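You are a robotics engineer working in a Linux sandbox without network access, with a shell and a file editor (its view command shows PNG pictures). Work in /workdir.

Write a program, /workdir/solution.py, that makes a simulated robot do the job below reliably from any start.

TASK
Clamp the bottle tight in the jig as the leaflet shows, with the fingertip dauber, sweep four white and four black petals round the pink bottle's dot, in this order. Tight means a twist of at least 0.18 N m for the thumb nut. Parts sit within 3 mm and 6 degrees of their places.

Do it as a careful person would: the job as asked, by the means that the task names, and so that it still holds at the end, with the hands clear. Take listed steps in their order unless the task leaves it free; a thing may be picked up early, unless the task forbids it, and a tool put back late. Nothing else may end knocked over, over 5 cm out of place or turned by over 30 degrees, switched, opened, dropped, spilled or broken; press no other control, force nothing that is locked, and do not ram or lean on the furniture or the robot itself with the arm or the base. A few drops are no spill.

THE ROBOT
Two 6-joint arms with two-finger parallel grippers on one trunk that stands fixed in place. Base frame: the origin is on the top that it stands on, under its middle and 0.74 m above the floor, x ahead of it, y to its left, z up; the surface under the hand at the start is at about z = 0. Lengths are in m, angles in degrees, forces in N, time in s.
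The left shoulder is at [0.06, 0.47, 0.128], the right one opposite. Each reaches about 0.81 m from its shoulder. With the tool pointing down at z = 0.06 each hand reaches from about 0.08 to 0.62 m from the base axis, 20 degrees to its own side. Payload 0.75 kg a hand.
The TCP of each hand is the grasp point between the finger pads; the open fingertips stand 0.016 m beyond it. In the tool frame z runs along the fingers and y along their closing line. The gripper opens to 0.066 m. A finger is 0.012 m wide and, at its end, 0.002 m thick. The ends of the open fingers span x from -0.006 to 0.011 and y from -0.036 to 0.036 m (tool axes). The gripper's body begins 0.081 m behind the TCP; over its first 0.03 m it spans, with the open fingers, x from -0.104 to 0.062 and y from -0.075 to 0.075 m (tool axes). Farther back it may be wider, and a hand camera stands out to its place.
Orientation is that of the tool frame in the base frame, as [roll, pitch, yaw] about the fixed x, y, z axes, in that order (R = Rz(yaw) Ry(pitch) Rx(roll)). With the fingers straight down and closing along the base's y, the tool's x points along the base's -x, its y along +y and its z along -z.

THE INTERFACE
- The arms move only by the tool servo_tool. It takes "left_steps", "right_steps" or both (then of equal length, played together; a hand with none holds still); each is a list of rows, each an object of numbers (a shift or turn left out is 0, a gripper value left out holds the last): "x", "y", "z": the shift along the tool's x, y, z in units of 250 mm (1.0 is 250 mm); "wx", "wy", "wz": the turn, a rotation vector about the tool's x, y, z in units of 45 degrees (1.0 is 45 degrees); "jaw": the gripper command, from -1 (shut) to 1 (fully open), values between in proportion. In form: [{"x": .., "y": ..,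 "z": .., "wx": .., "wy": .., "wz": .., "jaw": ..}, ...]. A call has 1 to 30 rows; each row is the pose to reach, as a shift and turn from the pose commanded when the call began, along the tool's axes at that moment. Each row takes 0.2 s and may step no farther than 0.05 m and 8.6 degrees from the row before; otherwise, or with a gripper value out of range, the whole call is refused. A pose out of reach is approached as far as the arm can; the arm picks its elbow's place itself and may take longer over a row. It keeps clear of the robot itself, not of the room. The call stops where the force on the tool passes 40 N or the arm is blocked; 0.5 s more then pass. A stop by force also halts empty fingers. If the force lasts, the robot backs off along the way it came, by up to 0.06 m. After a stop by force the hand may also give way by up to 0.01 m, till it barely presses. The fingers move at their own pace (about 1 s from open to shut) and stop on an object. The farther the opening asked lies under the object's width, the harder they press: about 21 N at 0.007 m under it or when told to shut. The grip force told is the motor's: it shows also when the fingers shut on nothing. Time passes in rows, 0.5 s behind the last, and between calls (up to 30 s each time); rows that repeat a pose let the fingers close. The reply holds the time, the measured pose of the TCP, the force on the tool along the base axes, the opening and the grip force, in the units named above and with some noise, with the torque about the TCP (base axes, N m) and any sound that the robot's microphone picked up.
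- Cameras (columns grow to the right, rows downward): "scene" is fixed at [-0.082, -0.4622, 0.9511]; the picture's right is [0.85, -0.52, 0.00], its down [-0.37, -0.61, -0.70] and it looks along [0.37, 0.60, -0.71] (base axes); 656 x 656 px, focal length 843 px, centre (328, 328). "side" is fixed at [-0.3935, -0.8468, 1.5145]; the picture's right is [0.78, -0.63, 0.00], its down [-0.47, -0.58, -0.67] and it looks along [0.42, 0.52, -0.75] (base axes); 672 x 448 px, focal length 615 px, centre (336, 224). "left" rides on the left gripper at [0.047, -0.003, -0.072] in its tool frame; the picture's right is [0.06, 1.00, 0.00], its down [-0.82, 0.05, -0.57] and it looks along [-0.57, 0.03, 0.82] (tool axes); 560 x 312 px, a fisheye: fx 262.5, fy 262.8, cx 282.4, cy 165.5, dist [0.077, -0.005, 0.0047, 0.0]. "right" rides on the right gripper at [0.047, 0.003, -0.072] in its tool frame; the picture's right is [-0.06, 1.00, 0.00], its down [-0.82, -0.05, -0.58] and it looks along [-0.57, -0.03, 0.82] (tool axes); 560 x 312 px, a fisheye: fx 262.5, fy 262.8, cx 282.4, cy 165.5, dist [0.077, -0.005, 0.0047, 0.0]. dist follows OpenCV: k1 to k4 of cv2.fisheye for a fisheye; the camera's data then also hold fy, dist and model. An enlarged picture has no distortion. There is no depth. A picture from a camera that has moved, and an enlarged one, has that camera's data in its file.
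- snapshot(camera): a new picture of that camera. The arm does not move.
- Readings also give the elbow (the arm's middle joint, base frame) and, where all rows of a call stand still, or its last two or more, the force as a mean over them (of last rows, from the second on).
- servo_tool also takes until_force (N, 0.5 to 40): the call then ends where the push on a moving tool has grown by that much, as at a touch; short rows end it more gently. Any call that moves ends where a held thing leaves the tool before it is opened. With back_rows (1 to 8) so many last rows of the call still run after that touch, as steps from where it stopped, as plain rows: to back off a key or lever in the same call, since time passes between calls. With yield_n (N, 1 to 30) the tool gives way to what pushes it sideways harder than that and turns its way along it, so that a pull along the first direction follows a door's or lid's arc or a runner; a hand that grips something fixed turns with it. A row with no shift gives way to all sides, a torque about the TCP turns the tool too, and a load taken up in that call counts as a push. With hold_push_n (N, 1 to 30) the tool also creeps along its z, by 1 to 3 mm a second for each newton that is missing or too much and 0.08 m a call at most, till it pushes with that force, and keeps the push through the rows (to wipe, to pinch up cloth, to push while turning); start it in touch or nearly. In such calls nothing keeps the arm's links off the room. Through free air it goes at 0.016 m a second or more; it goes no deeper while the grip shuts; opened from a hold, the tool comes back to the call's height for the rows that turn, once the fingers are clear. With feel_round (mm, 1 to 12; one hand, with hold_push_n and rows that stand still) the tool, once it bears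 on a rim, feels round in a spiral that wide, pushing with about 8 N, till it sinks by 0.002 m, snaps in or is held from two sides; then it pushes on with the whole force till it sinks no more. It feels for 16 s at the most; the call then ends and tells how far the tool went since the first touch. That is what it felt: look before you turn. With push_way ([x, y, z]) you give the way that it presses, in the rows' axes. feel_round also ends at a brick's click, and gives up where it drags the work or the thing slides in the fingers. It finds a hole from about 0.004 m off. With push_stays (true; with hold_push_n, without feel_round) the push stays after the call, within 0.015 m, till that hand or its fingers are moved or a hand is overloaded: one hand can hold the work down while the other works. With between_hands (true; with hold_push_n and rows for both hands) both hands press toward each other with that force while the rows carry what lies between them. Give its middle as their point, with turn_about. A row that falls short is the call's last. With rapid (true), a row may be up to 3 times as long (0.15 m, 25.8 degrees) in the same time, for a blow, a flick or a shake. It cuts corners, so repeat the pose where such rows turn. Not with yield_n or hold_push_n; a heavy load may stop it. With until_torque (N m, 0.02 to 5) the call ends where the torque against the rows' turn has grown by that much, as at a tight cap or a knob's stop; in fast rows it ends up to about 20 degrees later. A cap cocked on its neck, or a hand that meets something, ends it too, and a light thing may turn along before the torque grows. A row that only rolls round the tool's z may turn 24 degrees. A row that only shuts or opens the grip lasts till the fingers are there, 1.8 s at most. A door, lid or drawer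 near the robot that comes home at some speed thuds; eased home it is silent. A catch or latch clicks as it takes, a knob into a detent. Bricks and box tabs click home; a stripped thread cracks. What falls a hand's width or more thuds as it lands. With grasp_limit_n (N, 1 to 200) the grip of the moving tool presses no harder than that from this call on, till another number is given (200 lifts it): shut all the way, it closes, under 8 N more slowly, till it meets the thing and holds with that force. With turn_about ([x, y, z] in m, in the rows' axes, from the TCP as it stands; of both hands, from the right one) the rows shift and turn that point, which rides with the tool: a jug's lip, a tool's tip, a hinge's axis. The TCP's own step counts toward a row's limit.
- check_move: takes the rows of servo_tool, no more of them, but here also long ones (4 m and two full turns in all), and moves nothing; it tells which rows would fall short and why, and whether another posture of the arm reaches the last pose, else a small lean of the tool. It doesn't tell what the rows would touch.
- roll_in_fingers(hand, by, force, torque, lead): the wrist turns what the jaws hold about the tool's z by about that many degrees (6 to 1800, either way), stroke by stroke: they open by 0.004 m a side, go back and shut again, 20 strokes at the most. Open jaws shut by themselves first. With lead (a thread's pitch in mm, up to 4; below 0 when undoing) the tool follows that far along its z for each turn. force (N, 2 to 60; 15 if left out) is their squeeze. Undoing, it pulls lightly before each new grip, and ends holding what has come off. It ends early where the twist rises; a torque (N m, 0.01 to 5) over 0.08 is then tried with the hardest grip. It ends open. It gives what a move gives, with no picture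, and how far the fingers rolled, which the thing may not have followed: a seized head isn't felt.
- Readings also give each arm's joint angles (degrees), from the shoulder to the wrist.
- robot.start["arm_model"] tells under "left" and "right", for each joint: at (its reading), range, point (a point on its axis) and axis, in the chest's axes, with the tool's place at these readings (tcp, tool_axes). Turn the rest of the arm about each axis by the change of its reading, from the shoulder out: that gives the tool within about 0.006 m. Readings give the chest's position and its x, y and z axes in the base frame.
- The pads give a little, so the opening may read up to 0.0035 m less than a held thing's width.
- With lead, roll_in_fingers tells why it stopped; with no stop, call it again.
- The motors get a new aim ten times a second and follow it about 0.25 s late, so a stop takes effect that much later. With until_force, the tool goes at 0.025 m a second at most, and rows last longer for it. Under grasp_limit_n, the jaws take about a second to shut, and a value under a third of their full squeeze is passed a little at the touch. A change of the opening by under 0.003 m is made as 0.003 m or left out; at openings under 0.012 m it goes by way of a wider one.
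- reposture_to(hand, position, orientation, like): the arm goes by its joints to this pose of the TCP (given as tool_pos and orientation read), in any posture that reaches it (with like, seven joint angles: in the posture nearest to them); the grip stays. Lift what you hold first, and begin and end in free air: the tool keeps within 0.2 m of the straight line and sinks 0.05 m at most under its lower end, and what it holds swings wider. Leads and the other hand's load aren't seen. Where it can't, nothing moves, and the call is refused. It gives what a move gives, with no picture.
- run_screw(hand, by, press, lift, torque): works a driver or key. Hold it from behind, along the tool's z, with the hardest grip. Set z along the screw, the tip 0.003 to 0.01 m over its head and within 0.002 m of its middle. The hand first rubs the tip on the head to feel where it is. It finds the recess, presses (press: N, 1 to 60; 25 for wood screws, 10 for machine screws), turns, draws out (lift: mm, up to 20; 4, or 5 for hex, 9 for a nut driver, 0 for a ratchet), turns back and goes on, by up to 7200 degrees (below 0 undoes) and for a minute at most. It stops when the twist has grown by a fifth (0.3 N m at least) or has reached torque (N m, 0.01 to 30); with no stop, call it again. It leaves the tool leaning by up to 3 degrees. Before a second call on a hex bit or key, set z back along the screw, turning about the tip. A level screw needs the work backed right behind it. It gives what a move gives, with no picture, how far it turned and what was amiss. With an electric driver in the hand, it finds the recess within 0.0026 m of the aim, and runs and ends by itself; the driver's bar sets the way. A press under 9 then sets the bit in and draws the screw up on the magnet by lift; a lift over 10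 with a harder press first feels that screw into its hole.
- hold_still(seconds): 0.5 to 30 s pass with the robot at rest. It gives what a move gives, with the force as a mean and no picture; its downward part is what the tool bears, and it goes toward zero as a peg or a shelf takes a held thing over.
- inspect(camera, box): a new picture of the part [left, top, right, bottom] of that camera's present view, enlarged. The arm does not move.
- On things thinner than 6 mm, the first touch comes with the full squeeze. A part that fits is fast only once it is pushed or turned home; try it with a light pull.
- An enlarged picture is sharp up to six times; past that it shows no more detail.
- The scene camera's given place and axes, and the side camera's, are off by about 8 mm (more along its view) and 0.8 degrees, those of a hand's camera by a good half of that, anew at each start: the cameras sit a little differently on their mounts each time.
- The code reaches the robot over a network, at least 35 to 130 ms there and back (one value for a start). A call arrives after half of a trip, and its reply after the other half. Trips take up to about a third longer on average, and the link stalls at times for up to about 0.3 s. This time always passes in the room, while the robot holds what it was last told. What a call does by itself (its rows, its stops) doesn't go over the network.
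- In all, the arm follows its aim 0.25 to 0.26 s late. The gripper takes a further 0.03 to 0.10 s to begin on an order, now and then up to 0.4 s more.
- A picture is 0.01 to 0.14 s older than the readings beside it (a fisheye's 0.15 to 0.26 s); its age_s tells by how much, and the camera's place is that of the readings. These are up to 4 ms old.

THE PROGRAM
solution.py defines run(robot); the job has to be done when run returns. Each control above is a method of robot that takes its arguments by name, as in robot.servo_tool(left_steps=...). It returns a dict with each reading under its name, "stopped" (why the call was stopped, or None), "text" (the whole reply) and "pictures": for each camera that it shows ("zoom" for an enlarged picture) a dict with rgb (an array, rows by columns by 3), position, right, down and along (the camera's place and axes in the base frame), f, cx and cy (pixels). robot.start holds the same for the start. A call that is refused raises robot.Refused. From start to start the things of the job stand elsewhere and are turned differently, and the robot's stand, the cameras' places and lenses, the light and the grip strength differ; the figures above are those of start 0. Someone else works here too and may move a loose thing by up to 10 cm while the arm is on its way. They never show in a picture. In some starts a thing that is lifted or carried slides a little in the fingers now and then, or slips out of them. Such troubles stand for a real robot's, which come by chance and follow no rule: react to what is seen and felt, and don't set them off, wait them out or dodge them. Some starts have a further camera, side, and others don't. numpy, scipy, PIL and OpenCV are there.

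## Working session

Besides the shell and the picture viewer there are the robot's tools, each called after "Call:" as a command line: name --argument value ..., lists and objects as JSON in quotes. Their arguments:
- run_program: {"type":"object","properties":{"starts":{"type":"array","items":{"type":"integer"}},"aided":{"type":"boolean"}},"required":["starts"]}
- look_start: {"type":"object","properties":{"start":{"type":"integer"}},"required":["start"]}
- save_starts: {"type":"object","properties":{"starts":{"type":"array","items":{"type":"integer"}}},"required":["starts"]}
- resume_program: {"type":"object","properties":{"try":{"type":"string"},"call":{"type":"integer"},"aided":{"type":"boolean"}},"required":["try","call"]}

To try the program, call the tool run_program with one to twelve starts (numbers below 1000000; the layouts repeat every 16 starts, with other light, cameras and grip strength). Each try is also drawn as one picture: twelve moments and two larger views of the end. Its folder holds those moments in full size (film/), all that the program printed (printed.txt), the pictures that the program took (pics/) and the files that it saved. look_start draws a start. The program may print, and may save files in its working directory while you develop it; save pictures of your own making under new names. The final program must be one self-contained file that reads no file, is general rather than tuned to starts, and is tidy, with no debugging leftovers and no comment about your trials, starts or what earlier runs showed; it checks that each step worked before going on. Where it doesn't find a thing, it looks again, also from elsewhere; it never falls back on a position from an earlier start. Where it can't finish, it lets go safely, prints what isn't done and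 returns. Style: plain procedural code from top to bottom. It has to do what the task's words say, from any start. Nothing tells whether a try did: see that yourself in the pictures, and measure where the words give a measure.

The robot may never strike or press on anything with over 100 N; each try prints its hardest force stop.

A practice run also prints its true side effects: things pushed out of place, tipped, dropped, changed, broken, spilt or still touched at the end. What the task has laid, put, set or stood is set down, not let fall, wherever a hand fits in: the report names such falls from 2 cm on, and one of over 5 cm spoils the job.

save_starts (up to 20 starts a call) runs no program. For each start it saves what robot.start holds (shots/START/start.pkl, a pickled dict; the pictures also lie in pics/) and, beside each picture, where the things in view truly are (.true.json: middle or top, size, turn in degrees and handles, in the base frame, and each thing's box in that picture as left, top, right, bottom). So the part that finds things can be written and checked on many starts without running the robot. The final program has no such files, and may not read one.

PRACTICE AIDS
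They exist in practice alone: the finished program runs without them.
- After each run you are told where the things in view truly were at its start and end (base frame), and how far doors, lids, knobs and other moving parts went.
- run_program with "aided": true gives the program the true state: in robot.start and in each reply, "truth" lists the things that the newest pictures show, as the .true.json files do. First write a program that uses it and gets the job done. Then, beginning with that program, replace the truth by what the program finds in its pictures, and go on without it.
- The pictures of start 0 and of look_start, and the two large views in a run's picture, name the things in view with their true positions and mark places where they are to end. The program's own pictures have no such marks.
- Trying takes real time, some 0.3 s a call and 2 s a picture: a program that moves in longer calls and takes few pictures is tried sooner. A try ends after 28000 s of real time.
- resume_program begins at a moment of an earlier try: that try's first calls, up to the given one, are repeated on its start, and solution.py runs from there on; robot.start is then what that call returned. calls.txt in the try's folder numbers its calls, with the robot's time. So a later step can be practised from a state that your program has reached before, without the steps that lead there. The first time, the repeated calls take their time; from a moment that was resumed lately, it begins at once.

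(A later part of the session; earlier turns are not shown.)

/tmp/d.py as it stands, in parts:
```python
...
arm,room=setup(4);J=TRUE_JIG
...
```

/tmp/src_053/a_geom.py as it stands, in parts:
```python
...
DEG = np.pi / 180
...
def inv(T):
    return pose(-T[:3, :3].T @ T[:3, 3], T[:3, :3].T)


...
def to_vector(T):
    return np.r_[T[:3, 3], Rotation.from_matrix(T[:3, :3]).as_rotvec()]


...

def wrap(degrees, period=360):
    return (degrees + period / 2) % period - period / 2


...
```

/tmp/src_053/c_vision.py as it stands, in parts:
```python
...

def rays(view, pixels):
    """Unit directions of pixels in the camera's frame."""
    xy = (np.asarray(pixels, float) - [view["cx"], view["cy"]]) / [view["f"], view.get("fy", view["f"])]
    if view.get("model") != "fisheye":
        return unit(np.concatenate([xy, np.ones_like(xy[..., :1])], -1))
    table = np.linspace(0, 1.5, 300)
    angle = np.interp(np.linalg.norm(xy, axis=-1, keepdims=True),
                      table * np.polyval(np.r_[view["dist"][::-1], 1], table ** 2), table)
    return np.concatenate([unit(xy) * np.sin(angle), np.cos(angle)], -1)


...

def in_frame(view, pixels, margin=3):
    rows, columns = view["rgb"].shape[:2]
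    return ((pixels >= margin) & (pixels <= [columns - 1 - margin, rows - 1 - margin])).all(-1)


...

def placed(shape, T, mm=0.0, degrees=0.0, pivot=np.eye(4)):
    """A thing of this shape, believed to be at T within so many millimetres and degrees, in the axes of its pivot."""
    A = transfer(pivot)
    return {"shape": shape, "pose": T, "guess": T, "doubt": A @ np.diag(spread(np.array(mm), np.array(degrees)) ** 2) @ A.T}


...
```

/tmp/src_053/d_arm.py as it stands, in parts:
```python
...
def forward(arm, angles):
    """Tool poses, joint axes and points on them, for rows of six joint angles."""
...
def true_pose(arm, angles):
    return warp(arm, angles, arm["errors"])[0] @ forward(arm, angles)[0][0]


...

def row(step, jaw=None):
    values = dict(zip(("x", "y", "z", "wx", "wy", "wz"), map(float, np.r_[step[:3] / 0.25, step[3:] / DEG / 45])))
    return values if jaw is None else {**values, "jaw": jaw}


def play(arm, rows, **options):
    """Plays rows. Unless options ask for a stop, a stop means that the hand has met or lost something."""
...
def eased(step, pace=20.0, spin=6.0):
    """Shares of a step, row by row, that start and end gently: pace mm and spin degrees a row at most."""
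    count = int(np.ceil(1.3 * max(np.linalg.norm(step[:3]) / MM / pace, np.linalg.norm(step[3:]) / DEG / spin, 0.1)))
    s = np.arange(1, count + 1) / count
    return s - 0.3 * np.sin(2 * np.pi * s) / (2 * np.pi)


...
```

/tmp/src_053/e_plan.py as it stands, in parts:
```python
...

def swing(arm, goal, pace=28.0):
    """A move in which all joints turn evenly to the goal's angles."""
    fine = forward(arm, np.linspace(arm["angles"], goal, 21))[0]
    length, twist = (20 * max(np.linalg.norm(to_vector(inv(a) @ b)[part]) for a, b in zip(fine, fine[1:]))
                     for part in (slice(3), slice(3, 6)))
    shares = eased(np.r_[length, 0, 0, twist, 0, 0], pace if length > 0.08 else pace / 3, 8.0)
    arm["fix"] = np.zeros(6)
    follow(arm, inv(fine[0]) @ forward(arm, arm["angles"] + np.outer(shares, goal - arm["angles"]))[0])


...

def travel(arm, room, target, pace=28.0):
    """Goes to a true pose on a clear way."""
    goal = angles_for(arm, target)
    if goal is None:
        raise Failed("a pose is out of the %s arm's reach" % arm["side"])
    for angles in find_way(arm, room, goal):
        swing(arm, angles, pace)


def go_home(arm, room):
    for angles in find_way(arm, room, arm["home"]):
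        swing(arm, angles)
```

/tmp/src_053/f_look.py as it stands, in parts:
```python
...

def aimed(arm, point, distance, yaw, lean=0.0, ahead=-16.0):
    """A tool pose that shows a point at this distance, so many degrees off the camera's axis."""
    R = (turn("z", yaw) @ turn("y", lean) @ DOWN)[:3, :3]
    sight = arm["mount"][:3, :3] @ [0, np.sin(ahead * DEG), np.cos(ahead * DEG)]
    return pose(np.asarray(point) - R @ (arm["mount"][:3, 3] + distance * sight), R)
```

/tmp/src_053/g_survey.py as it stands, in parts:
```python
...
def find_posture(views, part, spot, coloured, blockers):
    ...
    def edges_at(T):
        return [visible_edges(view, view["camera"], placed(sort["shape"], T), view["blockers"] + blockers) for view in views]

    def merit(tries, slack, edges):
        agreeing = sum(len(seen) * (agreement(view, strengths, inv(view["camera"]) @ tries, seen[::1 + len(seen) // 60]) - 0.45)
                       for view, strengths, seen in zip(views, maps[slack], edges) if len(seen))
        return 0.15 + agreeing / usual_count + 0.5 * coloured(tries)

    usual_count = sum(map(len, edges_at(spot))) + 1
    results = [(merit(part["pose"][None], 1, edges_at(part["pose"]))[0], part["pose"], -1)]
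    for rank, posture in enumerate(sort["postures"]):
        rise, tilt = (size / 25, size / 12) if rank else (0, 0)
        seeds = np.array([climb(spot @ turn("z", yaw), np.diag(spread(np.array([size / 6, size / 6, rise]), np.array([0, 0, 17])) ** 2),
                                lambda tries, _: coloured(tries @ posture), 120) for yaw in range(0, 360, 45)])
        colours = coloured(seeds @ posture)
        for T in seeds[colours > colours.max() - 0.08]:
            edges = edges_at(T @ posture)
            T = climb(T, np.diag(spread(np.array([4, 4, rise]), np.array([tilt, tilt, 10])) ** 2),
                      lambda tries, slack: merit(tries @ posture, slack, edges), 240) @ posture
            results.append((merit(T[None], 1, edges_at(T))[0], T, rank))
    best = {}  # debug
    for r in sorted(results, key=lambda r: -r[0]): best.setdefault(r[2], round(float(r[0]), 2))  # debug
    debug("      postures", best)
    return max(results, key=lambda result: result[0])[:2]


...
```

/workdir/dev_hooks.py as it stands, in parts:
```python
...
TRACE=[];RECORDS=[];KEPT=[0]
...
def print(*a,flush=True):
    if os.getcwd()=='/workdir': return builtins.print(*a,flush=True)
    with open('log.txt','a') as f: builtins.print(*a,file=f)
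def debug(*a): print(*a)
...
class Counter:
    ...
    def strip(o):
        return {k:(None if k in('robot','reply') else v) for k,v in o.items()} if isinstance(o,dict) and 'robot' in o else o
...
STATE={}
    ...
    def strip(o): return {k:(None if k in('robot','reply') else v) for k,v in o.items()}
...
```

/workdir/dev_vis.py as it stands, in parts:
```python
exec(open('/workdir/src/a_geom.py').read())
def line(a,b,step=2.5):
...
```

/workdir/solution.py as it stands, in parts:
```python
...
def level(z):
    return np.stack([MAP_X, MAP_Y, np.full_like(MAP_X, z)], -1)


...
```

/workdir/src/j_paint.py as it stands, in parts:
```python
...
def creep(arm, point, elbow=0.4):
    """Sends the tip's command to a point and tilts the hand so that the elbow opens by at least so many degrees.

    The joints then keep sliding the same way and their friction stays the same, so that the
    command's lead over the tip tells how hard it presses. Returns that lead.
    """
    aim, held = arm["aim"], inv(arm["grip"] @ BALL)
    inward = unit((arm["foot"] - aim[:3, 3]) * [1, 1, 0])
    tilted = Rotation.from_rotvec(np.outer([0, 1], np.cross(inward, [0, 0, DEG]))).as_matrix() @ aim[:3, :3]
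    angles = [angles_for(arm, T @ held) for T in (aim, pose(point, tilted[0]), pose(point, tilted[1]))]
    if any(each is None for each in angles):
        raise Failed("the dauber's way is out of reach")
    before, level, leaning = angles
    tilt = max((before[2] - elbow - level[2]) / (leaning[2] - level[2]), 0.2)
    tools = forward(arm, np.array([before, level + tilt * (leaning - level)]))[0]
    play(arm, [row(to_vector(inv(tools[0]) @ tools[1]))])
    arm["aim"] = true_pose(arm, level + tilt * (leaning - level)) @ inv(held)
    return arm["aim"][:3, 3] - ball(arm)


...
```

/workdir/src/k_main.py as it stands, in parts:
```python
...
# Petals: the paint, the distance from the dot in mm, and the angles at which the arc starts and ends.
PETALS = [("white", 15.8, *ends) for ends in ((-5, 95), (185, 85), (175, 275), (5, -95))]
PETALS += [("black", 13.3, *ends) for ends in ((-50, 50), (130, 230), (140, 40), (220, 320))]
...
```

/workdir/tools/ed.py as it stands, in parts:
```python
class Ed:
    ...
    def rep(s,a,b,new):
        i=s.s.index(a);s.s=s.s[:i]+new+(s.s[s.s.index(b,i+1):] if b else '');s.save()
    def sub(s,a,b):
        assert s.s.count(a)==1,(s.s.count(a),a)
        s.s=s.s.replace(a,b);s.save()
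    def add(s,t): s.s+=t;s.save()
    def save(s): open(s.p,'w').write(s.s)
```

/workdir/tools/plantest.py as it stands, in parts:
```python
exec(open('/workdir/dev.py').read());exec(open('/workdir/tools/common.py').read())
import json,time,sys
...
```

```bash
cd /workdir; cat src/h_handle.py | sed -n 1,441p
```

```text
# ---------------------------------------------------------------- taking a part

RESTAGING = 15      # what it costs, in a grasp's plan, to set a part down once more
HOPELESS = 90       # the cost from which on a grasp is not tried
SPARE = 12          # how much wider than a part the fingers open, in millimetres


def grip_pose(x, z, pitch, tips=TIPS, across=0):
    """The tool in the frame of a part that it holds; unless it is turned across, its camera is on the part's +x side."""
    return shift(x * MM, 0, z * MM) @ turn("z", 180 + across) @ turn("y", pitch) @ DOWN @ inv(tips)


def crampedness(arm, room, things, tool, opening):
    """A cost for working at a tool pose: it grows as room runs out there, just above it and on the way in."""
    way = [angles_for(arm, T) for T in (tool, shift(z=0.025) @ tool, tool @ shift(z=-0.04))]
    if any(angles is None for angles in way):
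        return np.inf
    room_left, wrist = clearance(arm, room, np.array(way), things, opening).min() / MM, abs(way[0][5])
    return 3 * max(10 - room_left, 0) + 10 * max(3 - room_left, 0) + wrist / 100 + max(wrist - 155, 0) / 2


def yaws_of(part):
    return range(0, 360, 30) if part["kind"] is NUT else (0, 180)


def best_turn(arm, room, part, place, grip, opening):
    """The cost of putting a part in its place with this grip, and the turn of the part that keeps it lowest."""
    things = obstacles(arm, room, part)
    return min((crampedness(arm, room, things, place @ turn("z", yaw) @ grip, opening), yaw) for yaw in yaws_of(part))


def awkwardness(tool, opening):
    """A cost for the hand's lean and for nearing the table: the farther behind the fingertips, the more room it wants."""
    points = hand_skin(round(opening))
    over_table = (carry(tool, points)[:, 2] + 0.12 * (points[:, 2] - TIPS[2, 3])).min() / MM
    return 0.2 * lean_of(tool) + 4 * max(lean_of(tool) - 53, 0) + 5 * max(1 - over_table, 0)


def best_posture(sort, grip, opening):
    """The cost of setting a part down out of this grip, and the posture to set it in: the nearer to upright, the better."""
    choices = [(40 * rank + awkwardness(posture @ turn("z", yaw) @ grip, opening), posture @ turn("z", yaw))
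               for (rank, posture), yaw in product(enumerate(sort["postures"]), (0, 180))]
    return min(choices, key=lambda choice: choice[0])


def righting_grips(sort, lying):
    """The grips for a part that lies in this pose, the best first, each with its cost and the width that it closes on.

    The hand leans one way to take the part and the other way to set it down, which turns the part by a quarter.
    """
    closing_lines, choices = {"x": turn("z", 90), "y": np.eye(4), "z": turn("x", 90)}, []
    for (x, z, axis, width), yaw, side, pitch in product(sort["holds"], (0, 180), (0, 180), np.arange(0, 360, 7.5)):
        tips = turn("z", yaw) @ shift(x * MM, 0, z * MM) @ closing_lines[axis] @ turn("z", side) @ turn("y", pitch) @ DOWN
        if lean_of(lying @ tips) < 62 and abs((lying @ tips)[2, 1]) < 0.35:
            for depth in (6, 2):
                grip = tips @ shift(z=depth * MM) @ inv(TIPS)
                sight = 0.15 * lean_of(lying @ grip @ turn("y", -35))
                cost = awkwardness(lying @ grip, width + SPARE) + best_posture(sort, grip, width + SPARE)[0] + sight + 6 - depth
                choices.append((cost, grip, width))
    return sorted(choices, key=lambda choice: choice[0])


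def plan_righting(arm, room, part):
    """Chooses how to take a fallen part. Returns a plan as plan_grasp does."""
    best, things = (2 * HOPELESS, part, None, 0), obstacles(arm, room, part)
    for cost, grip, width in righting_grips(part["kind"], part["pose"]):
        if cost < best[0]:
            cramped = max(crampedness(arm, room, things, part["pose"] @ grip @ shift(z=back), width + SPARE) for back in (0, -0.03))
            if cramped < HOPELESS / 2 and cost + 2 * cramped < best[0]:
                best = cost + 2 * cramped, part, grip, width
    debug("righting", where(room, part["pose"]), "%.1f" % best[0], best[3], best[2] is not None and (lean_of(part["pose"] @ best[2]), lean_of(best_posture(part["kind"], best[2], best[3] + SPARE)[1] @ best[2])))
    return best


def plan_grasp(arm, room, part, place):
    """Chooses how to take a part so that there is room for the hand here and, if possible, at its place.

    Turns the part's frame to suit. Returns the plan's cost, the part, the grip (None if there is none) and the width
    that it closes on.
    """
    if has_fallen(part):
        return plan_righting(arm, room, part)
    grips, things = part["kind"]["grips"], obstacles(arm, room, part)
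    rolls = (0,) if part["pose"][2, 3] > 2 * MM else (0, 8, -8, 15, -15, 22, -22, 28, -28)
    choices = sorted((k * 1.5 + abs(pitch) * 0.2 + abs(roll) * 0.6, k, pitch, roll)
                     for k, pitch, roll in product(range(len(grips)), (0, 10, -10, 20, -20, 30, -30), rolls))
    best, put_costs = (HOPELESS, 0, None, 0), {}
    for cost, k, pitch, roll in choices:
        if cost > best[0]:
            break
        x, z, across, width = grips[k]
        grip = grip_pose(x, z, pitch, across=across) @ TIPS @ turn("x", roll) @ inv(TIPS)
        if not roll and (k, pitch) not in put_costs:
            put_costs[k, pitch] = min(best_turn(arm, room, part, place, grip, width + SPARE)[0], 2 * RESTAGING)
        cost += RESTAGING if roll else put_costs[k, pitch]
        for yaw in yaws_of(part) if cost < best[0] else ():
            total = cost + crampedness(arm, room, things, part["pose"] @ turn("z", yaw) @ grip, width + SPARE)
            if total < best[0]:
                best = total, yaw, grip, width
                chosen = k, pitch, roll  # debug
    cost, yaw, grip, width = best
    debug("grasp", where(room, part["pose"])[[0, 1, 5]], "%.1f" % cost, yaw, chosen if cost < HOPELESS else None)
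    part["pose"] = part["pose"] @ turn("z", yaw)
    return cost, part, grip, width


def plan_way_to(arm, room, parts, place):
    """The plan for the handiest of these parts or, if all are hemmed in, for a loose neighbour that is in the way."""
    plans = [plan_grasp(arm, room, part, place) for part in parts]
    plan = min(plans, key=lambda plan: (plan[2] is None, plan[0]))
    if plan[2] is not None:
        return plan
    points = np.array([carry(part["pose"], part["kind"]["skin"]) for part in parts])
    others = [other for other in obstacles(arm, room, *parts) if "kind" in other and other["kind"]["grips"] and not other.get("fitted")]
    for other in sorted(others, key=lambda other: distance_to([other], points).min()):
        plan = plan_grasp(arm, room, other, place)
        if plan[2] is not None and distance_to([other], points).min() < 0.04:
            return plan
    raise Failed("there is no room to take the " + parts[0]["kind"]["name"])


def come_to_part(arm, room, parts, place):
    """Brings the open hand over one of these parts, or one in their way. Returns it, the grip and the width that it closes on."""
    for _ in range(3):
        _, part, grip, width = plan_way_to(arm, room, parts, place)
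        set_opening(arm, width + SPARE, 4)
        travel(arm, room, part["pose"] @ grip @ shift(z=-0.06))
        view = snapshot(arm)
        if sight_part(arm, room, part, view):
            return part, grip, width
        if not sight_part(arm, room, part, view, 18, 25, askew=True):
            break
    forget(room, part)
    raise Failed("the %s is not where it was" % part["kind"]["name"])


def rise_clear(arm, room):
    """Raises the hand until it, or what it holds, is clear of everything, as far as there is room above."""
    for _ in range(8):
        points = carry(hand_pose(arm), cargo_of(arm) if arm["load"] else hand_skin(round(arm["opening"])))
        if points[:, 2].min() > (0.02 if arm["load"] else 0.11) and distance_to(obstacles(arm, room), points[None])[0] > 0.006:
            return
        above = angles_for(arm, shift(z=0.02) @ hand_pose(arm))
        if above is None:
            return
        here, higher = clearance(arm, room, np.array([arm["angles"], above]), [], arm["opening"])
        if higher < min(here - MM, 4 * MM):
            return
        glide(arm, shift(z=0.02) @ hand_pose(arm), 8, rest=0)
        if arm["load"]:
            sight_load(arm, room, snapshot(arm))


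def take(arm, room, parts, place):
    """Takes up one of these parts, or one in their way, and measures how it sits in the fingers."""
    part, grip, width = come_to_part(arm, room, parts, place)
    name = part["kind"]["name"]
    settle(arm, part["pose"] @ grip @ shift(z=-0.06), (2, 1.5, 5), 1.0)
    glide(arm, part["pose"] @ grip @ shift(z=-0.012), 10)
    if not sight_part(arm, room, part, snapshot(arm), 2, 2):
        raise Failed("the %s is not where it was" % name)
    settle(arm, part["pose"] @ grip @ shift(z=-0.012), (2, 1.5, 5), 1.0)
    glide(arm, part["pose"] @ grip, 10)
    settle(arm, part["pose"] @ grip, (1.0, 1.0, 1.5), 1.0)
    debug("settled", gap(part["pose"] @ grip, hand_pose(arm)))
    if np.linalg.norm(to_vector(inv(part["pose"] @ grip) @ hand_pose(arm))[:3]) > 5 * MM:
        raise Failed("the hand does not get to the " + name)
    arm["grip"] = inv(hand_pose(arm)) @ part["pose"]
    set_opening(arm, 0, 3)
    debug("closed", arm["opening"], arm["reply"][arm["side"] + "_grip_force"])
    if not width - 5 < arm["opening"] < width + 6:
        forget(room, part)
        raise Failed("the fingers missed the " + name)
    arm["load"] = part
    sight_load(arm, room, snapshot(arm))
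    glide(arm, shift(z=0.03) @ hand_pose(arm), 8)
    sight_load(arm, room, snapshot(arm))
    rise_clear(arm, room)


# ---------------------------------------------------------------- setting a part down

BEARING = 8.0      # the upward force that shows a part to bear on something; the joints' friction reads as half of it


def off_place(arm, place):
    """How far the held part is from a place, in that place's axes."""
    return to_vector(inv(place) @ hand_pose(arm) @ arm["grip"])


def ease_down(arm, place, guided):
    """Lowers the held part toward a place in small steps that also mend its line, until it bears on something.

    From so many millimetres above the place on, it is guided by its slot or stud and has some play.
    """
    play_in_slot, last = spread(1.2, 1.0), np.inf
    for count in range(160):
        off = off_place(arm, place)
        stalled = off[2] > last - 0.4 * MM
        if arm["force"][2] > (BEARING if stalled else BEARING + 5) or off[2] < -2.5 * MM:
            break
        if off[2] < (guided - 3) * MM:
            stray = off - off.clip(-play_in_slot, play_in_slot)
            down = 2.0 * MM if np.abs(stray[:2]).max() < 0.7 * MM else 0.7 * MM
        else:
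            stray = off
            down = 1.5 * MM if np.abs(off[:2]).max() < 0.5 * MM else 0.4 * MM
        before = arm['force'] @ place[:3, :3]  # debug
        aim, last = off - stray * [0.5, 0.5, 0, 0.6, 0.6, 0.6] - [0, 0, down, 0, 0, 0], off[2]
        glide(arm, place @ from_vector(aim) @ inv(arm["grip"]), rest=0)
        TRACE.append(np.r_[count, show(off), down / MM, before, arm['force'] @ place[:3, :3], show(off_place(arm, place))[2]])  # debug
    debug("eased", count, show(off), arm["force"])


def push_down(arm, force, rows, **options):
    play(arm, [{}] * rows, hold_push_n=force, push_way=(-hand_pose(arm)[2, :3]).tolist(), **options)


def draw_back(arm, height):
    """Draws the fingers back along their length until their tips are above a height."""
    for _ in range(4):
        tips = hand_pose(arm) @ TIPS
        if tips[2, 3] < height:
            glide(arm, hand_pose(arm) @ shift(z=(height + 0.008 - tips[2, 3]) / tips[2, 2]), 12)


def let_go(arm, spare=SPARE + 1):
    """Opens the fingers and draws them back until they are clear of the part."""
    part, arm["load"] = arm["load"], None
    part["pose"] = hand_pose(arm) @ arm["grip"]
    set_opening(arm, arm["opening"] + spare, 3)
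    draw_back(arm, carry(part["pose"], part["kind"]["skin"])[:, 2].max() + 0.02)


def free_spot(arm, room, posture):
    """The roomiest place on the table near by where the held part can be set in a posture and be taken again."""
    sort, here = arm["load"]["kind"], hand_pose(arm)[:3, 3]
    things, opening = obstacles(arm, room), min(round(arm["opening"]) + 30, FULL_OPENING)
    tool = posture @ inv(arm["grip"])
    next_grip = grip_pose(*sort["grips"][0][:2], 0) if posture[2, 2] > 0.9 else righting_grips(sort, posture)[0][1]
    spots = np.array([pose(arm["foot"]) @ turn("z", bearing) @ shift(radius) @ turn("z", yaw) for bearing, radius, yaw
                      in product(range(-79, 10, 6), np.arange(0.22, 0.37, 0.02), range(0, 360, 45))])
    cloud = np.concatenate([carry(posture, sort["skin"])] + [carry(T, hand_skin(opening)[::6]) for T in (tool, posture @ next_grip)])
    merits = distance_to(things + room["walls"], np.array([carry(spot, cloud) for spot in spots]))
    best = np.inf, None
    for count, k in enumerate(np.argsort(0.03 * np.linalg.norm(spots[:, :3, 3] - here, axis=1) - merits)[:300]):
        cost = sum(crampedness(arm, room, things, spots[k] @ T, opening) for T in (tool, tool @ shift(z=-0.06), posture @ next_grip))
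        best = min(best, (cost, k), key=lambda choice: choice[0])
        if best[0] < count / 10:
            break
    debug("spot cost", best[0], count, merits[best[1]] if best[1] is not None else None)
    if best[0] > HOPELESS:
        raise Failed("there is no free spot for the " + sort["name"])
    return spots[best[1]]


def set_aside(arm, room):
    """Sets the held part on a free spot of the table: upright, or as near to that as the grip allows."""
    part = arm["load"]
    posture = best_posture(part["kind"], inv(arm["grip"]), arm["opening"] + SPARE)[1]
    spot = free_spot(arm, room, posture)
    debug("set aside at", where(room, spot), 180 - lean_of(posture), lean_of(posture @ inv(arm["grip"])))
    travel(arm, room, shift(z=0.03) @ spot @ posture @ inv(arm["grip"]))
    for height in (0.02, 0.006):
        sight_load(arm, room, snapshot(arm))
        settle(arm, shift(z=height) @ spot, (4, 4, 2), 1.0, point=arm["grip"] @ inv(posture))
    push_down(arm, 3, 8)
    debug("down", gap(spot, hand_pose(arm) @ arm["grip"] @ inv(posture)))
    let_go(arm)
    spot = part["pose"] @ inv(posture)
    part["pose"] = shift(*spot[:2, 3]) @ turn("z", heading(spot)) @ posture


def fetch(arm, room, sort, place):
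    """Takes a part of a sort with a grip that suits its place, if need be by way of a free spot.

    Returns the part's turn at that place.
    """
    parts = loose(room, sort)
    for _ in range(6):
        if not arm["load"]:
            take(arm, room, parts, place)
        if arm["load"]["kind"] is sort:
            parts = [arm["load"]]
            cost, yaw = best_turn(arm, room, arm["load"], place, inv(arm["grip"]), arm["opening"] + SPARE)
            debug("fetched", cost, arm["grip"][:3, 2], arm["grip"][:3, 3] / MM)
            if cost < 2 * RESTAGING and abs(arm["grip"][1, 2]) < np.sin(7 * DEG) and lean_of(arm["grip"]) < 36:
                return turn("z", yaw)
        set_aside(arm, room)
    raise Failed("the hand gets no good hold of the " + sort["name"])


# ---------------------------------------------------------------- putting a part into the jig

def look_at_both(arm, room):
    """Measures the held part and the jig in one picture."""
    view = snapshot(arm)
    sight_load(arm, room, view)
    sight_jig(arm, room, view)
    keep("both", view, hand_pose(arm) @ arm["mount"], [room["jig"]], own_blockers(arm, hand_pose(arm)) + [p for p in room["parts"] if p is not arm["load"]])


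def look_at_seated(arm, room, part):
    """Measures a part that the hand has let go of, if need be from higher up."""
    for mm in (2, 4, 8):
        view = snapshot(arm)
        sight_jig(arm, room, view)
        if sight_part(arm, room, part, view, mm, mm, mm / 2, askew=True):
            return
        glide(arm, shift(z=0.02) @ hand_pose(arm))
    forget(room, part)
    raise Failed("the %s is not seen in its place" % part["kind"]["name"])


def is_seated(off):
    """Whether a part that is so far off its place sits in it; the limits leave a margin for what the camera may be off."""
    return np.linalg.norm(off[:2]) < 2.5 * MM and abs(off[2]) < 4.5 * MM and np.linalg.norm(off[3:]) < 5 * DEG


def put_in(arm, room, place, mouth):
    """Lowers the held part into its place in the jig, whose slot or stud begins mouth millimetres higher.

    Where the part bears on the rim, it feels round for its way in; failing that, it is lifted off and lined up again.
    """
    part, guided = arm["load"], min(mouth, SHANK_TOP - place[2, 3] / MM)
    travel(arm, room, shift(z=(mouth + 22) * MM) @ place @ inv(arm["grip"]))
    for _ in range(4):
        look_at_both(arm, room)
        settle(arm, shift(z=(mouth + 7) * MM) @ place, point=arm["grip"])
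        look_at_both(arm, room)
        ease_down(arm, place, guided)
        if off_place(arm, place)[2] > 3 * MM:
            push_down(arm, 3, 5, feel_round=3)
            debug("felt", show(off_place(arm, place)), arm["force"], arm["reply"]["stopped"])
            ease_down(arm, place, guided)
        look_at_both(arm, room)
        debug("seen", show(off_place(arm, place)))
        if is_seated(off_place(arm, place)):
            let_go(arm)
            part["pose"] = place
            return
        glide(arm, shift(z=(mouth + 18) * MM - off_place(arm, place)[2]) @ hand_pose(arm), 5)
    raise Failed("the %s does not go into its place" % part["kind"]["name"])


def fit_part(arm, room, sort, seat, mouth):
    """Puts a part of a sort on its seat in the jig, unless it is there already, and sees that it sits. Returns the part."""
    place = room["jig"]["pose"] @ pose(np.array(seat) * MM)
    part = min(loose(room, sort), key=lambda part: np.linalg.norm(part["pose"][:2, 3] - place[:2, 3]))
    if not arm["load"] and not has_fallen(part) and np.linalg.norm(part["pose"][:2, 3] - place[:2, 3]) < 0.015:
        grip = grip_pose(*sort["grips"][0][:2], 0)
        part["pose"] = place = place @ turn("z", best_turn(arm, room, part, place, grip, arm["opening"])[1])
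        travel(arm, room, place @ grip @ shift(z=-0.07))
        look_at_seated(arm, room, part)
    if arm["load"] or not is_seated(to_vector(inv(place) @ part["pose"])):
        place = place @ fetch(arm, room, sort, place)
        part = arm["load"]
        part["pose"] = place      # should it leave the fingers near by, it is first looked for there
        put_in(arm, room, place, mouth)
        look_at_seated(arm, room, part)
    debug("SEATED", sort["name"], gap(place, part["pose"]))
    if not is_seated(to_vector(inv(place) @ part["pose"])):
        raise Failed("the %s does not sit right" % sort["name"])
    part["fitted"] = True
    return part


# ---------------------------------------------------------------- the bottle

CORNER = shift(8.5 * MM, 0, 15 * MM)   # the fingertips' corner, about which the pinched bottle swivels
NECK_PINCH = -28.0
AXIS = 72.5                            # the height of the bottle's axis in the jig
REBOUND = 3.5 * MM                     # how far the bottle goes back after a pull toward its neck


def laid(jig, tilt):
    """The bottle's pose when it lies on the far saddle with its neck raised by so many degrees."""
    forward_by = 0.6 * max(tilt - 7, 0)
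    return (jig["pose"] @ shift(0, (forward_by - 111) * MM, (AXIS + tilt / 15) * MM) @ turn("z", -90) @ turn("y", tilt)
            @ shift(-111 * MM))


def pinched_at(arm):
    """The place (x, z) of the fingertips' corner on the held bottle, in millimetres."""
    return (inv(arm["grip"]) @ CORNER)[[0, 2], 3] / MM


def pinch_neck(arm, bottle, grip):
    settle(arm, bottle["pose"] @ grip, (1.5, 1.0, 1.5), 1.0)
    set_opening(arm, 0, 3)
    debug("closed", arm["opening"])
    if not 36 < arm["opening"] < 56:
        raise Failed("the fingers missed the bottle's neck")
    arm["load"], arm["grip"] = bottle, inv(hand_pose(arm)) @ bottle["pose"]


def take_bottle(arm, room, bottle):
    """The body is wider than the grip: the leaning hand pinches the neck, whose end then bears on the palm."""
    grip = grip_pose(NECK_PINCH, 0, 45, CORNER)
    set_opening(arm, FULL_OPENING, 4)
    travel(arm, room, shift(z=0.08) @ bottle["pose"] @ grip)
    for rise, mm in ((0.03, 6), (0.006, 3)):
        view = snapshot(arm)
        sight_jig(arm, room, view)
        if not sight_part(arm, room, bottle, view, mm, mm / 2):
            raise Failed("the bottle is not where it was")
        glide(arm, shift(z=rise) @ bottle["pose"] @ grip, 10)
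    pinch_neck(arm, bottle, grip)
    arm["grip"] = inv(grip_pose(NECK_PINCH - 1.5, 0, 58, CORNER))
    glide(arm, shift(z=0.075) @ bottle["pose"] @ shift(0.008) @ grip, 6)
    debug("lifted", arm["opening"])
    glide(arm, shift(z=0.13) @ bottle["pose"] @ shift(0.008) @ grip, 8)
    sight_load(arm, room, snapshot(arm))
    debug("held", arm["opening"], pinched_at(arm))


def lay_bottle(arm, room):
    """Sets the bottle's base into the far saddle, then lowers its neck while the hand comes upright."""
    jig, bottle = room["jig"], arm["load"]
    bottle["pose"] = laid(jig, 0)      # should it leave the fingers, it is first looked for there
    glide(arm, shift(z=0.035) @ laid(jig, 20) @ inv(arm["grip"]), 12)
    look_at_both(arm, room)
    settle(arm, shift(z=0.012) @ laid(jig, 20), (2, 2, 3), 1.0, point=arm["grip"])
    debug("over", show(off_place(arm, laid(jig, 20))), arm["opening"], pinched_at(arm))
    pinch, pitch = pinched_at(arm), np.arcsin(arm["grip"][2, 0]) / DEG
    path = [laid(jig, 20 - 11 * s ** 1.5) @ grip_pose(*pinch, pitch + (18 - pitch) * s, CORNER) for s in np.linspace(0, 1, 20)]
    follow(arm, inv(hand_pose(arm)) @ np.array([shift(z=0.008) @ path[0], shift(z=0.004) @ path[0]] + path))
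    arm["grip"] = inv(grip_pose(*pinch, 18, CORNER))
    for tilt, ahead in ((7, 0), (3.5, 1.5), (0.8, 2)):
        look_at_both(arm, room)
        debug("low", tilt, show(off_place(arm, laid(jig, 0))), arm["opening"], pinched_at(arm))
        grip = grip_pose(*pinched_at(arm), 8 + tilt, CORNER)
        settle(arm, laid(jig, tilt) @ shift(-ahead * MM) @ grip @ CORNER, (1, 1, 2), 1.5, tries=8, point=CORNER)
        arm["grip"] = inv(grip)
    debug("down", show(off_place(arm, laid(jig, 0))), arm["opening"], arm["force"])
    push_down(arm, 3, 5)
    debug("pushed", show(off_place(arm, laid(jig, 0))), arm["opening"])
    let_go(arm, 15)
    bottle["pose"] = laid(jig, 0)
```

```bash
cd /workdir; sed -n 1,84p src/b_shapes.py; echo ......; sed -n 150,210p src/b_shapes.py; cat src/i_nuts.py
```

```text
# ---------------------------------------------------------------- shapes (built from millimetres)

def stroke(a, b, pitch=2.0):
    """Points along a straight edge, each with the edge's direction."""
    a, b = np.array(a, float), np.array(b, float)
    length = np.linalg.norm(b - a)
    trim = min(1.0 / length, 0.3)
    s = np.linspace(trim, 1 - trim, max(1, int(length / pitch)))[:, None]
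    return np.c_[(a + s * (b - a)) * MM, np.tile((b - a) / length, (len(s), 1))]


def polygon(corners, pitch=2.0):
    return np.concatenate([stroke(a, b, pitch) for a, b in zip(corners, np.roll(corners, -1, 0))])


def rectangle(y, width, depth, z, pitch=2.0):
    return polygon([(a * width / 2, y + b * depth / 2, z) for a, b in ((1, 1), (-1, 1), (-1, -1), (1, -1))], pitch)


def ring(x, y, z, radius, count=24):
    a = np.arange(count) * 2 * np.pi / count
    return np.c_[np.c_[x + radius * np.cos(a), y + radius * np.sin(a), z + 0 * a] * MM, -np.sin(a), np.cos(a), 0 * a]


def plate_edges(profile, thickness, smooth=()):
    """Edges of an upright plate with this (x, z) profile; smooth corners have no edge across."""
    half = thickness / 2
    faces = [polygon([(x, y, z) for x, z in profile]) for y in (half, -half)]
    return faces + [stroke((x, -half, z), (x, half, z), 1.0) for k, (x, z) in enumerate(profile) if k not in smooth]


def solid(points, grow=-0.25):
    """The points' convex hull: its face planes, moved outward by grow, and its corners."""
    hull = ConvexHull(np.array(points, float))
    planes = np.unique(np.round(hull.equations, 5), axis=0)
    return {"planes": np.c_[planes[:, :3], (planes[:, 3] - grow) * MM], "corners": hull.points[hull.vertices] * MM}


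def block(xs, ys, zs, grow=-0.25):
    return solid([(x, y, z) for x in xs for y in ys for z in zs], grow)


def slab(profile, thickness):
    return solid([(x, y, z) for x, z in profile for y in (thickness / 2, -thickness / 2)])


def turned(origin, axis, profile, grow=-0.4):
    """The convex solid of a (length, radius) profile turned round an axis."""
    u = np.array([0, 1.0, 0])
    v = np.cross(axis, u)
    return solid([np.array(origin) + s * np.array(axis) + r * (u * np.cos(a) + v * np.sin(a))
                  for s, r in profile for a in np.arange(12) * np.pi / 6], grow)


def lathe(origin, axis, profile, pitch=2.0):
    """Samples of a (length, radius) profile, from which a round part's contour is worked out."""
    lengths, radii = np.array(profile, float).T
    s = np.arange(lengths[0] + 0.5, lengths[-1], pitch)
    slope = np.interp(s + 0.5, lengths, radii) - np.interp(s - 0.5, lengths, radii)
    return np.array(origin) * MM, np.array(axis, float), s * MM, np.interp(s, lengths, radii) * MM, slope


def shape(edges, solids, lathes=(), tint=None):
    return {"edges": np.concatenate([np.zeros((0, 6))] + list(edges)), "solids": solids, "lathes": lathes, "tint": tint}


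def skin(solids, pitch):
    """Points spread over the surface of solids, about pitch millimetres apart."""
    points = []
    for body in solids:
        for a, b, c in body["corners"][ConvexHull(body["corners"]).simplices]:
            count = int(max(np.linalg.norm(side) for side in (a - b, b - c, c - a)) / (pitch * MM)) + 2
            u, v = np.triu_indices(count)
            points.append(a + np.outer(u, b - a) / (count - 1) + np.outer(count - 1 - v, c - a) / (count - 1))
    points = np.concatenate([body["corners"] for body in solids] + points)
    return points[np.unique(np.round(points / (0.8 * pitch * MM)), axis=0, return_index=True)[1]]


# ---------------------------------------------------------------- the things of the job

PLATE, SLOT_FLOOR = 18.0, 6.0        # heights in the jig, whose y runs toward the bottle's neck
SHANK_TOP, STUD_TOP = 102.0, 123.0   # a stud's shank fits the parts' holes closely, its threaded end loosely
RACK_FLOOR = 4.0                     # the height at which parts stand in their rack
......

def dauber_shape():
    """The dauber stands on its tip."""
    foam = [(6 - 6 * np.cos(a), 6 * np.sin(a)) for a in np.linspace(0.05, np.pi / 2, 8)] + [(12, 6)]
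    profiles = (foam, ((12, 8), (89, 8), (92, 6)))
    return shape([ring(0, 0, 12, 8, 36)], [turned((0, 0, 0), (0, 0, 1), profile, -0.25) for profile in profiles],
                 [lathe((0, 0, 0), (0, 0, 1), profile, 1.0) for profile in profiles])


def handle_shape():
    """What shows of the dauber above its block."""
    profile = ((32, 8), (89, 8), (92, 6))
    return shape([ring(0, 0, 92, 6.5)], [turned((0, 0, 0), (0, 0, 1), profile)], [lathe((0, 0, 0), (0, 0, 1), profile)])


def holder_shape():
    uprights = [stroke((x, y, 0), (x, y, 34)) for x in (22.5, -22.5) for y in (22.5, -22.5)]
    return shape([rectangle(0, 45, 45, 34), rectangle(0, 45, 45, 0), ring(0, 0, 34, 9.1)] + uprights,
                 [block((-22.5, 22.5), (-22.5, 22.5), (0, 34))])


def kind(name, shape_of_part, colour, grips=(), height=0.0, falls=(), holds=()):
    """A sort of part.

    colour gives the ranges of its lightness, redness and yellowness, as logarithms and beside the table's wood.
    A grip is a place (x, z) on the part for the fingertips, the turn of their closing line from the
    part's y, and the width that they close on. height is that of the part's origin over the table.
    falls are the turns in which it may come to rest when it drops, the nearest to upright first, and holds are
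    the grips for standing it up again: a place (x, z), the part's axis along the closing line, and the width.
    """
    points = skin(shape_of_part["solids"], 8)
    middle = pose(-(points.min(0) + points.max(0)) / 2)
    postures = [shift(z=-carry(fall @ middle, points)[:, 2].min()) @ fall @ middle for fall in falls]
    return {"name": name, "shape": shape_of_part, "skin": points, "colour": colour, "grips": grips, "holds": holds,
            "postures": [shift(z=height * MM)] + postures}


def has_fallen(part):
    return lean_of(part["pose"]) < 160


ON_END, FLAT = turn("y", -90), turn("x", 90)
ANY = (-9, 9)
WOOD, PAPER = (ANY, (-0.07, 0.25), (-0.12, 0.2)), ((-0.45, 9), (-0.26, -0.07), (-0.31, -0.13))
WHITE, BLACK = ((0.15, 9), (-0.3, -0.07), (-0.4, -0.15)), ((-9, -0.8), (-0.3, -0.08), (-0.4, -0.17))
SADDLE = kind("saddle", saddle_shape(), (ANY, (-9, -0.3), (-9, -0.13)), ((24, 25, 0, 12), (32, 33, 0, 12), (-24, 25, 0, 12)),
              falls=(ON_END, FLAT), holds=((35, 23, "z", 46), (24, 22, "y", 12)))
STOP = kind("end stop", stop_shape(), (ANY, (0.32, 9), ANY), ((4, 42, 0, 12), (4, 60, 0, 12)),
            falls=(ON_END, FLAT), holds=((0, 48, "x", 50), (0, 48, "y", 12)))
REST = kind("neck rest", rest_shape(), ((-9, -0.25), (-0.08, 0.22), (-0.24, 0.12)),
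            ((0, 26, 0, 20), (34, 60, 0, 20), (34, 60, 90, 28), (34, 60, -90, 28)),
            falls=(ON_END, FLAT), holds=((34, 58, "x", 28), (34, 50, "y", 20)))
BOTTLE = kind("bottle", bottle_shape(), ((-0.4, 9), (-0.13, 0.1), (-9, -0.29)), height=40)
BAR = kind("clamp bar", bar_shape(), (ANY, (-0.2, 0.2), (0.22, 9)), [(x, z, 0, 20) for x in (10, -10) for z in (5, 8)],
           falls=(ON_END, FLAT), holds=((20, 7, "z", 14), (20, 7, "y", 20)))
NUT = kind("thumb nut", nut_shape(), ((-9, -0.2), (-0.27, -0.07), (-0.4, -0.14)), ((1, 6, 0, 28),),
           falls=[turn("y", -tilt) for tilt in (47, 90)], holds=((0, 10.5, "y", 28),))
HANDLE = kind("dauber", handle_shape(), (ANY, (-9, -0.22), (-0.08, 9)), height=4)
DAUBER = kind("dauber", dauber_shape(), HANDLE["colour"], height=4)
HOLDER = kind("dauber's block", holder_shape(), WOOD)

# ---------------------------------------------------------------- the thumb nuts

WRIST_END = 160.0      # degrees either way; the last joint's angle falls as the tool turns clockwise
NUT_SEAT = 106.0
TIGHT, FIRM = 0.25, 0.32      # twists as read, in N m: the wrist's own friction adds about 0.05 to the nut's


def roll(arm, degrees, **options):
    """Turns the tool about its own axis, clockwise as seen from behind."""
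    count = int(abs(degrees) / 23) + 1
    return play(arm, [{"wz": float(degrees * k / count / 45)} for k in range(1, count + 1)], **options)


def twist(arm):
    return -arm["read"][:3, 2] @ arm["reply"][arm["side"] + "_moment"]


def over_nut(arm, nut, off_axis=0.0):
    """The upright tool, turned as it is now, with its fingertips beside a nut's rim."""
    turned_nut = pose(nut["pose"][:3, 3]) @ turn("z", heading(hand_pose(arm)))
    return turned_nut @ grip_pose(3.9 - off_axis, 5.5, 0)


def regrip(arm, room, nut, wrist, off_axis=0.0):
    """Opens the fingers round a nut on its stud, turns the wrist back to this angle and takes hold again."""
    set_opening(arm, 42, 2)
    settle(arm, over_nut(arm, nut), (2, 2, 2), 1.5)
    roll(arm, arm["angles"][5] - wrist)
    height = nut["pose"][2, 3]
    if not sight_part(arm, room, nut, snapshot(arm), 2, 0):
        raise Failed("the thumb nut is not seen on its stud")
    nut["pose"][2, 3] = (2 * height + nut["pose"][2, 3]) / 3
    settle(arm, over_nut(arm, nut, off_axis), (1, 1, 1.2), 1.0)
    set_opening(arm, 0, 2)
    if not 23 < arm["opening"] < 31:
        raise Failed("the fingers missed the thumb nut")


def come_to_nut(arm, room, nut):
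    set_opening(arm, 42, 2)
    tool = min((nut["pose"] @ turn("z", yaw) @ grip_pose(3.9, 5.5, 0) for yaw in yaws_of(nut)),
               key=lambda T: crampedness(arm, room, obstacles(arm, room, nut), T, 42))
    travel(arm, room, shift(z=0.04) @ tool)
    view = snapshot(arm)
    sight_jig(arm, room, view)
    if not sight_part(arm, room, nut, view, 2, 0):
        raise Failed("the thumb nut is not seen on its stud")
    settle(arm, shift(z=0.02) @ over_nut(arm, nut), (1.5, 1.5, 4), 1.0)
    glide(arm, over_nut(arm, nut), 8)


def run_down(arm, room, nut):
    """Turns a nut down its stud, stroke by stroke, until it bears on the clamp bar."""
    for _ in range(14):
        regrip(arm, room, nut, WRIST_END)
        stopped = roll(arm, arm["angles"][5] + WRIST_END, hold_push_n=3, until_torque=0.08)["stopped"]
        lower = nut["pose"][2, 3] - 1.25 * MM * (WRIST_END - arm["angles"][5]) / 360
        nut["pose"][2, 3] = max(lower, (NUT_SEAT - 0.5) * MM)
        debug("stroke to", arm["angles"][5], stopped, lower / MM, arm["reply"]["t"]);truth(arm["robot"], "nut")
        if stopped and lower < (NUT_SEAT + 3) * MM:
            return
    raise Failed("a thumb nut does not run down its stud")


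def tighten(arm, room, nut):
    """Turns a nut on in small steps until the twist is firm, or is tight and the fingers give."""
    for attempt in range(4):
        regrip(arm, room, nut, float(np.clip(arm["angles"][5], -90, WRIST_END)), 2.5)
        twists = [0.0]
        while len(twists) < 12 and np.mean(twists[-2:]) < FIRM:
            roll(arm, 3 if twists[-1] > 0.12 else 5)
            twists.append(twist(arm))
        debug("twists", np.array(twists));truth(arm["robot"], "nut")
        if np.convolve(twists, [0.5, 0.5]).max() >= (TIGHT if attempt else FIRM):
            return
    raise Failed("a thumb nut does not get tight")


def fasten(arm, room, nut):
    """Runs a nut down its stud, unless it is down already, and tightens it."""
    come_to_nut(arm, room, nut)
    if not nut.get("down"):
        run_down(arm, room, nut)
        nut["down"] = True
    tighten(arm, room, nut)
    set_opening(arm, 42, 2)
    draw_back(arm, (STUD_TOP + 25) * MM)
```

```bash
cd /workdir; cat > /tmp/e.py <<'EOF'
import sys; sys.path.insert(0,'/workdir/tools')
from ed import Ed
Ed('k_main.py').sub('"white", 15.8','"white", 15.3')
h=Ed('h_handle.py')
h.sub('    for count in range(160):\n        off = off_place','    for _ in range(160):\n        off = off_place')
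h.sub("        before = arm['force'] @ place[:3, :3]  # debug\n","")
h.rep("        TRACE.append(","    debug(\"eased\"","")
h.sub('debug("eased", count, ','debug("eased", ')
g=Ed('g_survey.py')
g.sub('[0], part["pose"], -1)]','[0], part["pose"])]')
g.sub('edges_at(T))[0], T, rank))','edges_at(T))[0], T))')
g.rep('    best = {}  # debug','    return max(results','')
g.sub('key=lambda result: result[0])[:2]','key=lambda result: result[0])')
EOF
python3 /tmp/e.py
cat > tools/strip.py <<'EOF'
"""Derives the tidy program from src and reports leftovers."""
import ast,glob,re,sys,builtins
text=''.join(open(f).read() for f in sorted(glob.glob('/workdir/src/[a-y]_*.py')))
out=[]
for line in text.split('\n'):
    if line.rstrip().endswith('# debug') or re.match(r'\s*(debug|keep|record|truth|mark|finish|STATE\.update)\(',line) or line.strip() in('robot = Counter(robot)','finally:'): continue
    out.append(line)
text='\n'.join(out)
open(sys.argv[1],'w').write(text)
tree=ast.parse(text)
loads={n.id for n in ast.walk(tree) if isinstance(n,ast.Name) and isinstance(n.ctx,ast.Load)}
top=set()
for n in tree.body:
    names=[n.name] if isinstance(n,ast.FunctionDef) else [a.asname or a.name for a in n.names] if isinstance(n,(ast.Import,ast.ImportFrom)) else [n.name] if isinstance(n,ast.ClassDef) else [m.id for m in ast.walk(n) if isinstance(m,ast.Name) and isinstance(m.ctx,ast.Store)]
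    for x in names:
        top.add(x)
        if x not in loads and x!='run': print('unused top',x)
for f in [n for n in tree.body if isinstance(n,ast.FunctionDef)]:
    ld={n.id for n in ast.walk(f) if isinstance(n,ast.Name) and isinstance(n.ctx,ast.Load)}
    st={n.id for n in ast.walk(f) if isinstance(n,ast.Name) and isinstance(n.ctx,ast.Store)}|{a.arg for n in ast.walk(f) if isinstance(n,ast.arguments) for a in n.args+[x for x in(n.vararg,n.kwarg) if x]}|{n.name for n in ast.walk(f) if isinstance(n,(ast.FunctionDef,ast.ExceptHandler)) and n is not f and n.name}
    for x in st-ld-{'_'}: print('unused',x,'in',f.name)
    for x in ld-st-top-set(dir(builtins)): print('undefined',x,'in',f.name)
    for x in st&top: print('shadows',x,'in',f.name)
    # defaults never overridden
    calls=[c for c in ast.walk(tree) if isinstance(c,ast.Call) and isinstance(c.func,ast.Name) and c.func.id==f.name]
    for k,a in enumerate(f.args.args):
        if k>=len(f.args.args)-len(f.args.defaults) and calls and not any(len(c.args)>k or any(isinstance(x,ast.Starred) for x in c.args) or any(w.arg==a.arg for w in c.keywords) for c in calls): print('never passed',a.arg,'of',f.name)
print(len(out),'lines; longest',max(map(len,out)),'over 130:',sum(len(l)>130 for l in out))
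EOF
python3 tools/strip.py /tmp/final.py
```

```text
unused top on_level
shadows x in shift
shadows z in shift
never passed period of wrap
shadows z in rectangle
shadows x in ring
shadows z in ring
shadows x in plate_edges
shadows z in plate_edges
shadows x in block
shadows z in block
shadows x in slab
shadows z in slab
shadows x in jig_shape
shadows x in stop_shape
shadows z in stop_shape
shadows x in rest_shape
shadows x in bar_shape
shadows ends in bottle_shape
shadows x in holder_shape
shadows x in project
shadows z in project
shadows z in on_level
shadows ends in hidden
shadows shape in placed
never passed jaw of row
shadows x in finger_solids
shadows z in finger_solids
shadows twist in swing
never passed pace of travel
shadows x in finger_edges
shadows z in finger_edges
shadows tilt in sight_part
never passed ahead of aimed
shadows z in level
shadows x in find_walls
shadows z in find_walls
shadows tilt in find_posture
shadows z in find_parts
shadows x in find_paints
shadows x in grip_pose
shadows z in grip_pose
shadows x in righting_grips
shadows z in righting_grips
shadows x in plan_grasp
shadows roll in plan_grasp
shadows z in plan_grasp
shadows tilt in laid
shadows tilt in lay_bottle
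shadows level in creep
shadows tilt in creep
shadows x in run
2295 lines; longest 139 over 130: 7
```

```bash
cd /workdir; cat > /tmp/e.py <<'EOF'
import sys,re; sys.path.insert(0,'/workdir/tools')
from ed import Ed
c=Ed('c_vision.py')
c.rep('def rays(view, pixels):','def in_frame','')
c.sub('def placed(shape, T,','def placed(form, T,')
c.sub('"""A thing of this shape, believed','"""A thing of this form, believed')
c.sub('return {"shape": shape, "pose": T, "guess"','return {"shape": form, "pose": T, "guess"')
a=Ed('a_geom.py')
a.sub('''def wrap(degrees, period=360):
    return (degrees + period / 2) % period - period / 2''','''def wrap(degrees):
    return (degrees + 180) % 360 - 180''')
d=Ed('d_arm.py')
d.sub('''def row(step, jaw=None):
    values = dict(zip(("x", "y", "z", "wx", "wy", "wz"), map(float, np.r_[step[:3] / 0.25, step[3:] / DEG / 45])))
    return values if jaw is None else {**values, "jaw": jaw}''','''def row(step):
    return dict(zip(("x", "y", "z", "wx", "wy", "wz"), map(float, np.r_[step[:3] / 0.25, step[3:] / DEG / 45])))''')
p=Ed('e_plan.py')
p.sub('def swing(arm, goal, pace=28.0):','def swing(arm, goal):')
p.sub('''    length, twist = (20 * max(np.linalg.norm(to_vector(inv(a) @ b)[part]) for a, b in zip(fine, fine[1:]))
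                     for part in (slice(3), slice(3, 6)))
    shares = eased(np.r_[length, 0, 0, twist, 0, 0], pace if length > 0.08 else pace / 3, 8.0)''','''    length, angle = (20 * max(np.linalg.norm(to_vector(inv(a) @ b)[part]) for a, b in zip(fine, fine[1:]))
                     for part in (slice(3), slice(3, 6)))
    shares = eased(np.r_[length, 0, 0, angle, 0, 0], 28 if length > 0.08 else 28 / 3, 8.0)''')
p.sub('def travel(arm, room, target, pace=28.0):','def travel(arm, room, target):')
p.sub('swing(arm, angles, pace)','swing(arm, angles)')
f=Ed('f_look.py')
f.sub('def aimed(arm, point, distance, yaw, lean=0.0, ahead=-16.0):\n    """A tool pose that shows a point at this distance, so many degrees off the camera\'s axis."""','def aimed(arm, point, distance, yaw, lean):\n    """A tool pose that shows a point at this distance, in the part of the picture that the fingers leave free."""')
f.sub('[0, np.sin(ahead * DEG), np.cos(ahead * DEG)]','[0, -np.sin(16 * DEG), np.cos(16 * DEG)]')
h=Ed('h_handle.py')
i,j=h.s.index('def plan_grasp'),h.s.index('def plan_way_to')
h.s=h.s[:i]+re.sub(r'\broll(s?)\b',r'cant\1',h.s[i:j])+h.s[j:];h.save()
j=Ed('j_paint.py')
j.sub('''    before, level, leaning = angles
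    tilt = max((before[2] - elbow - level[2]) / (leaning[2] - level[2]), 0.2)
    tools = forward(arm, np.array([before, level + tilt * (leaning - level)]))[0]
    play(arm, [row(to_vector(inv(tools[0]) @ tools[1]))])
    arm["aim"] = true_pose(arm, level + tilt * (leaning - level)) @ inv(held)''','''    before, shifted, leaning = angles
    after = shifted + (leaning - shifted) * max((before[2] - elbow - shifted[2]) / (leaning[2] - shifted[2]), 0.2)
    tools = forward(arm, np.array([before, after]))[0]
    play(arm, [row(to_vector(inv(tools[0]) @ tools[1]))])
    arm["aim"] = true_pose(arm, after) @ inv(held)''')
EOF
python3 /tmp/e.py; python3 tools/strip.py /tmp/final.py | grep -v -E "shadows (x|z|tilt|ends) "; awk 'length>130{print FILENAME": "NR": "length}' /tmp/final.py; grep -n "rays\|on_level" dev_hooks.py tools/common.py src/*; cp /tmp/final.py solution.py; rm -rf /tmp/src_059; cp -r src /tmp/src_059
```

```text
2277 lines; longest 139 over 130: 7
/tmp/final.py: 1053: 132
/tmp/final.py: 1220: 136
/tmp/final.py: 1381: 132
/tmp/final.py: 1424: 136
/tmp/final.py: 1548: 133
/tmp/final.py: 1552: 133
/tmp/final.py: 2087: 139
```

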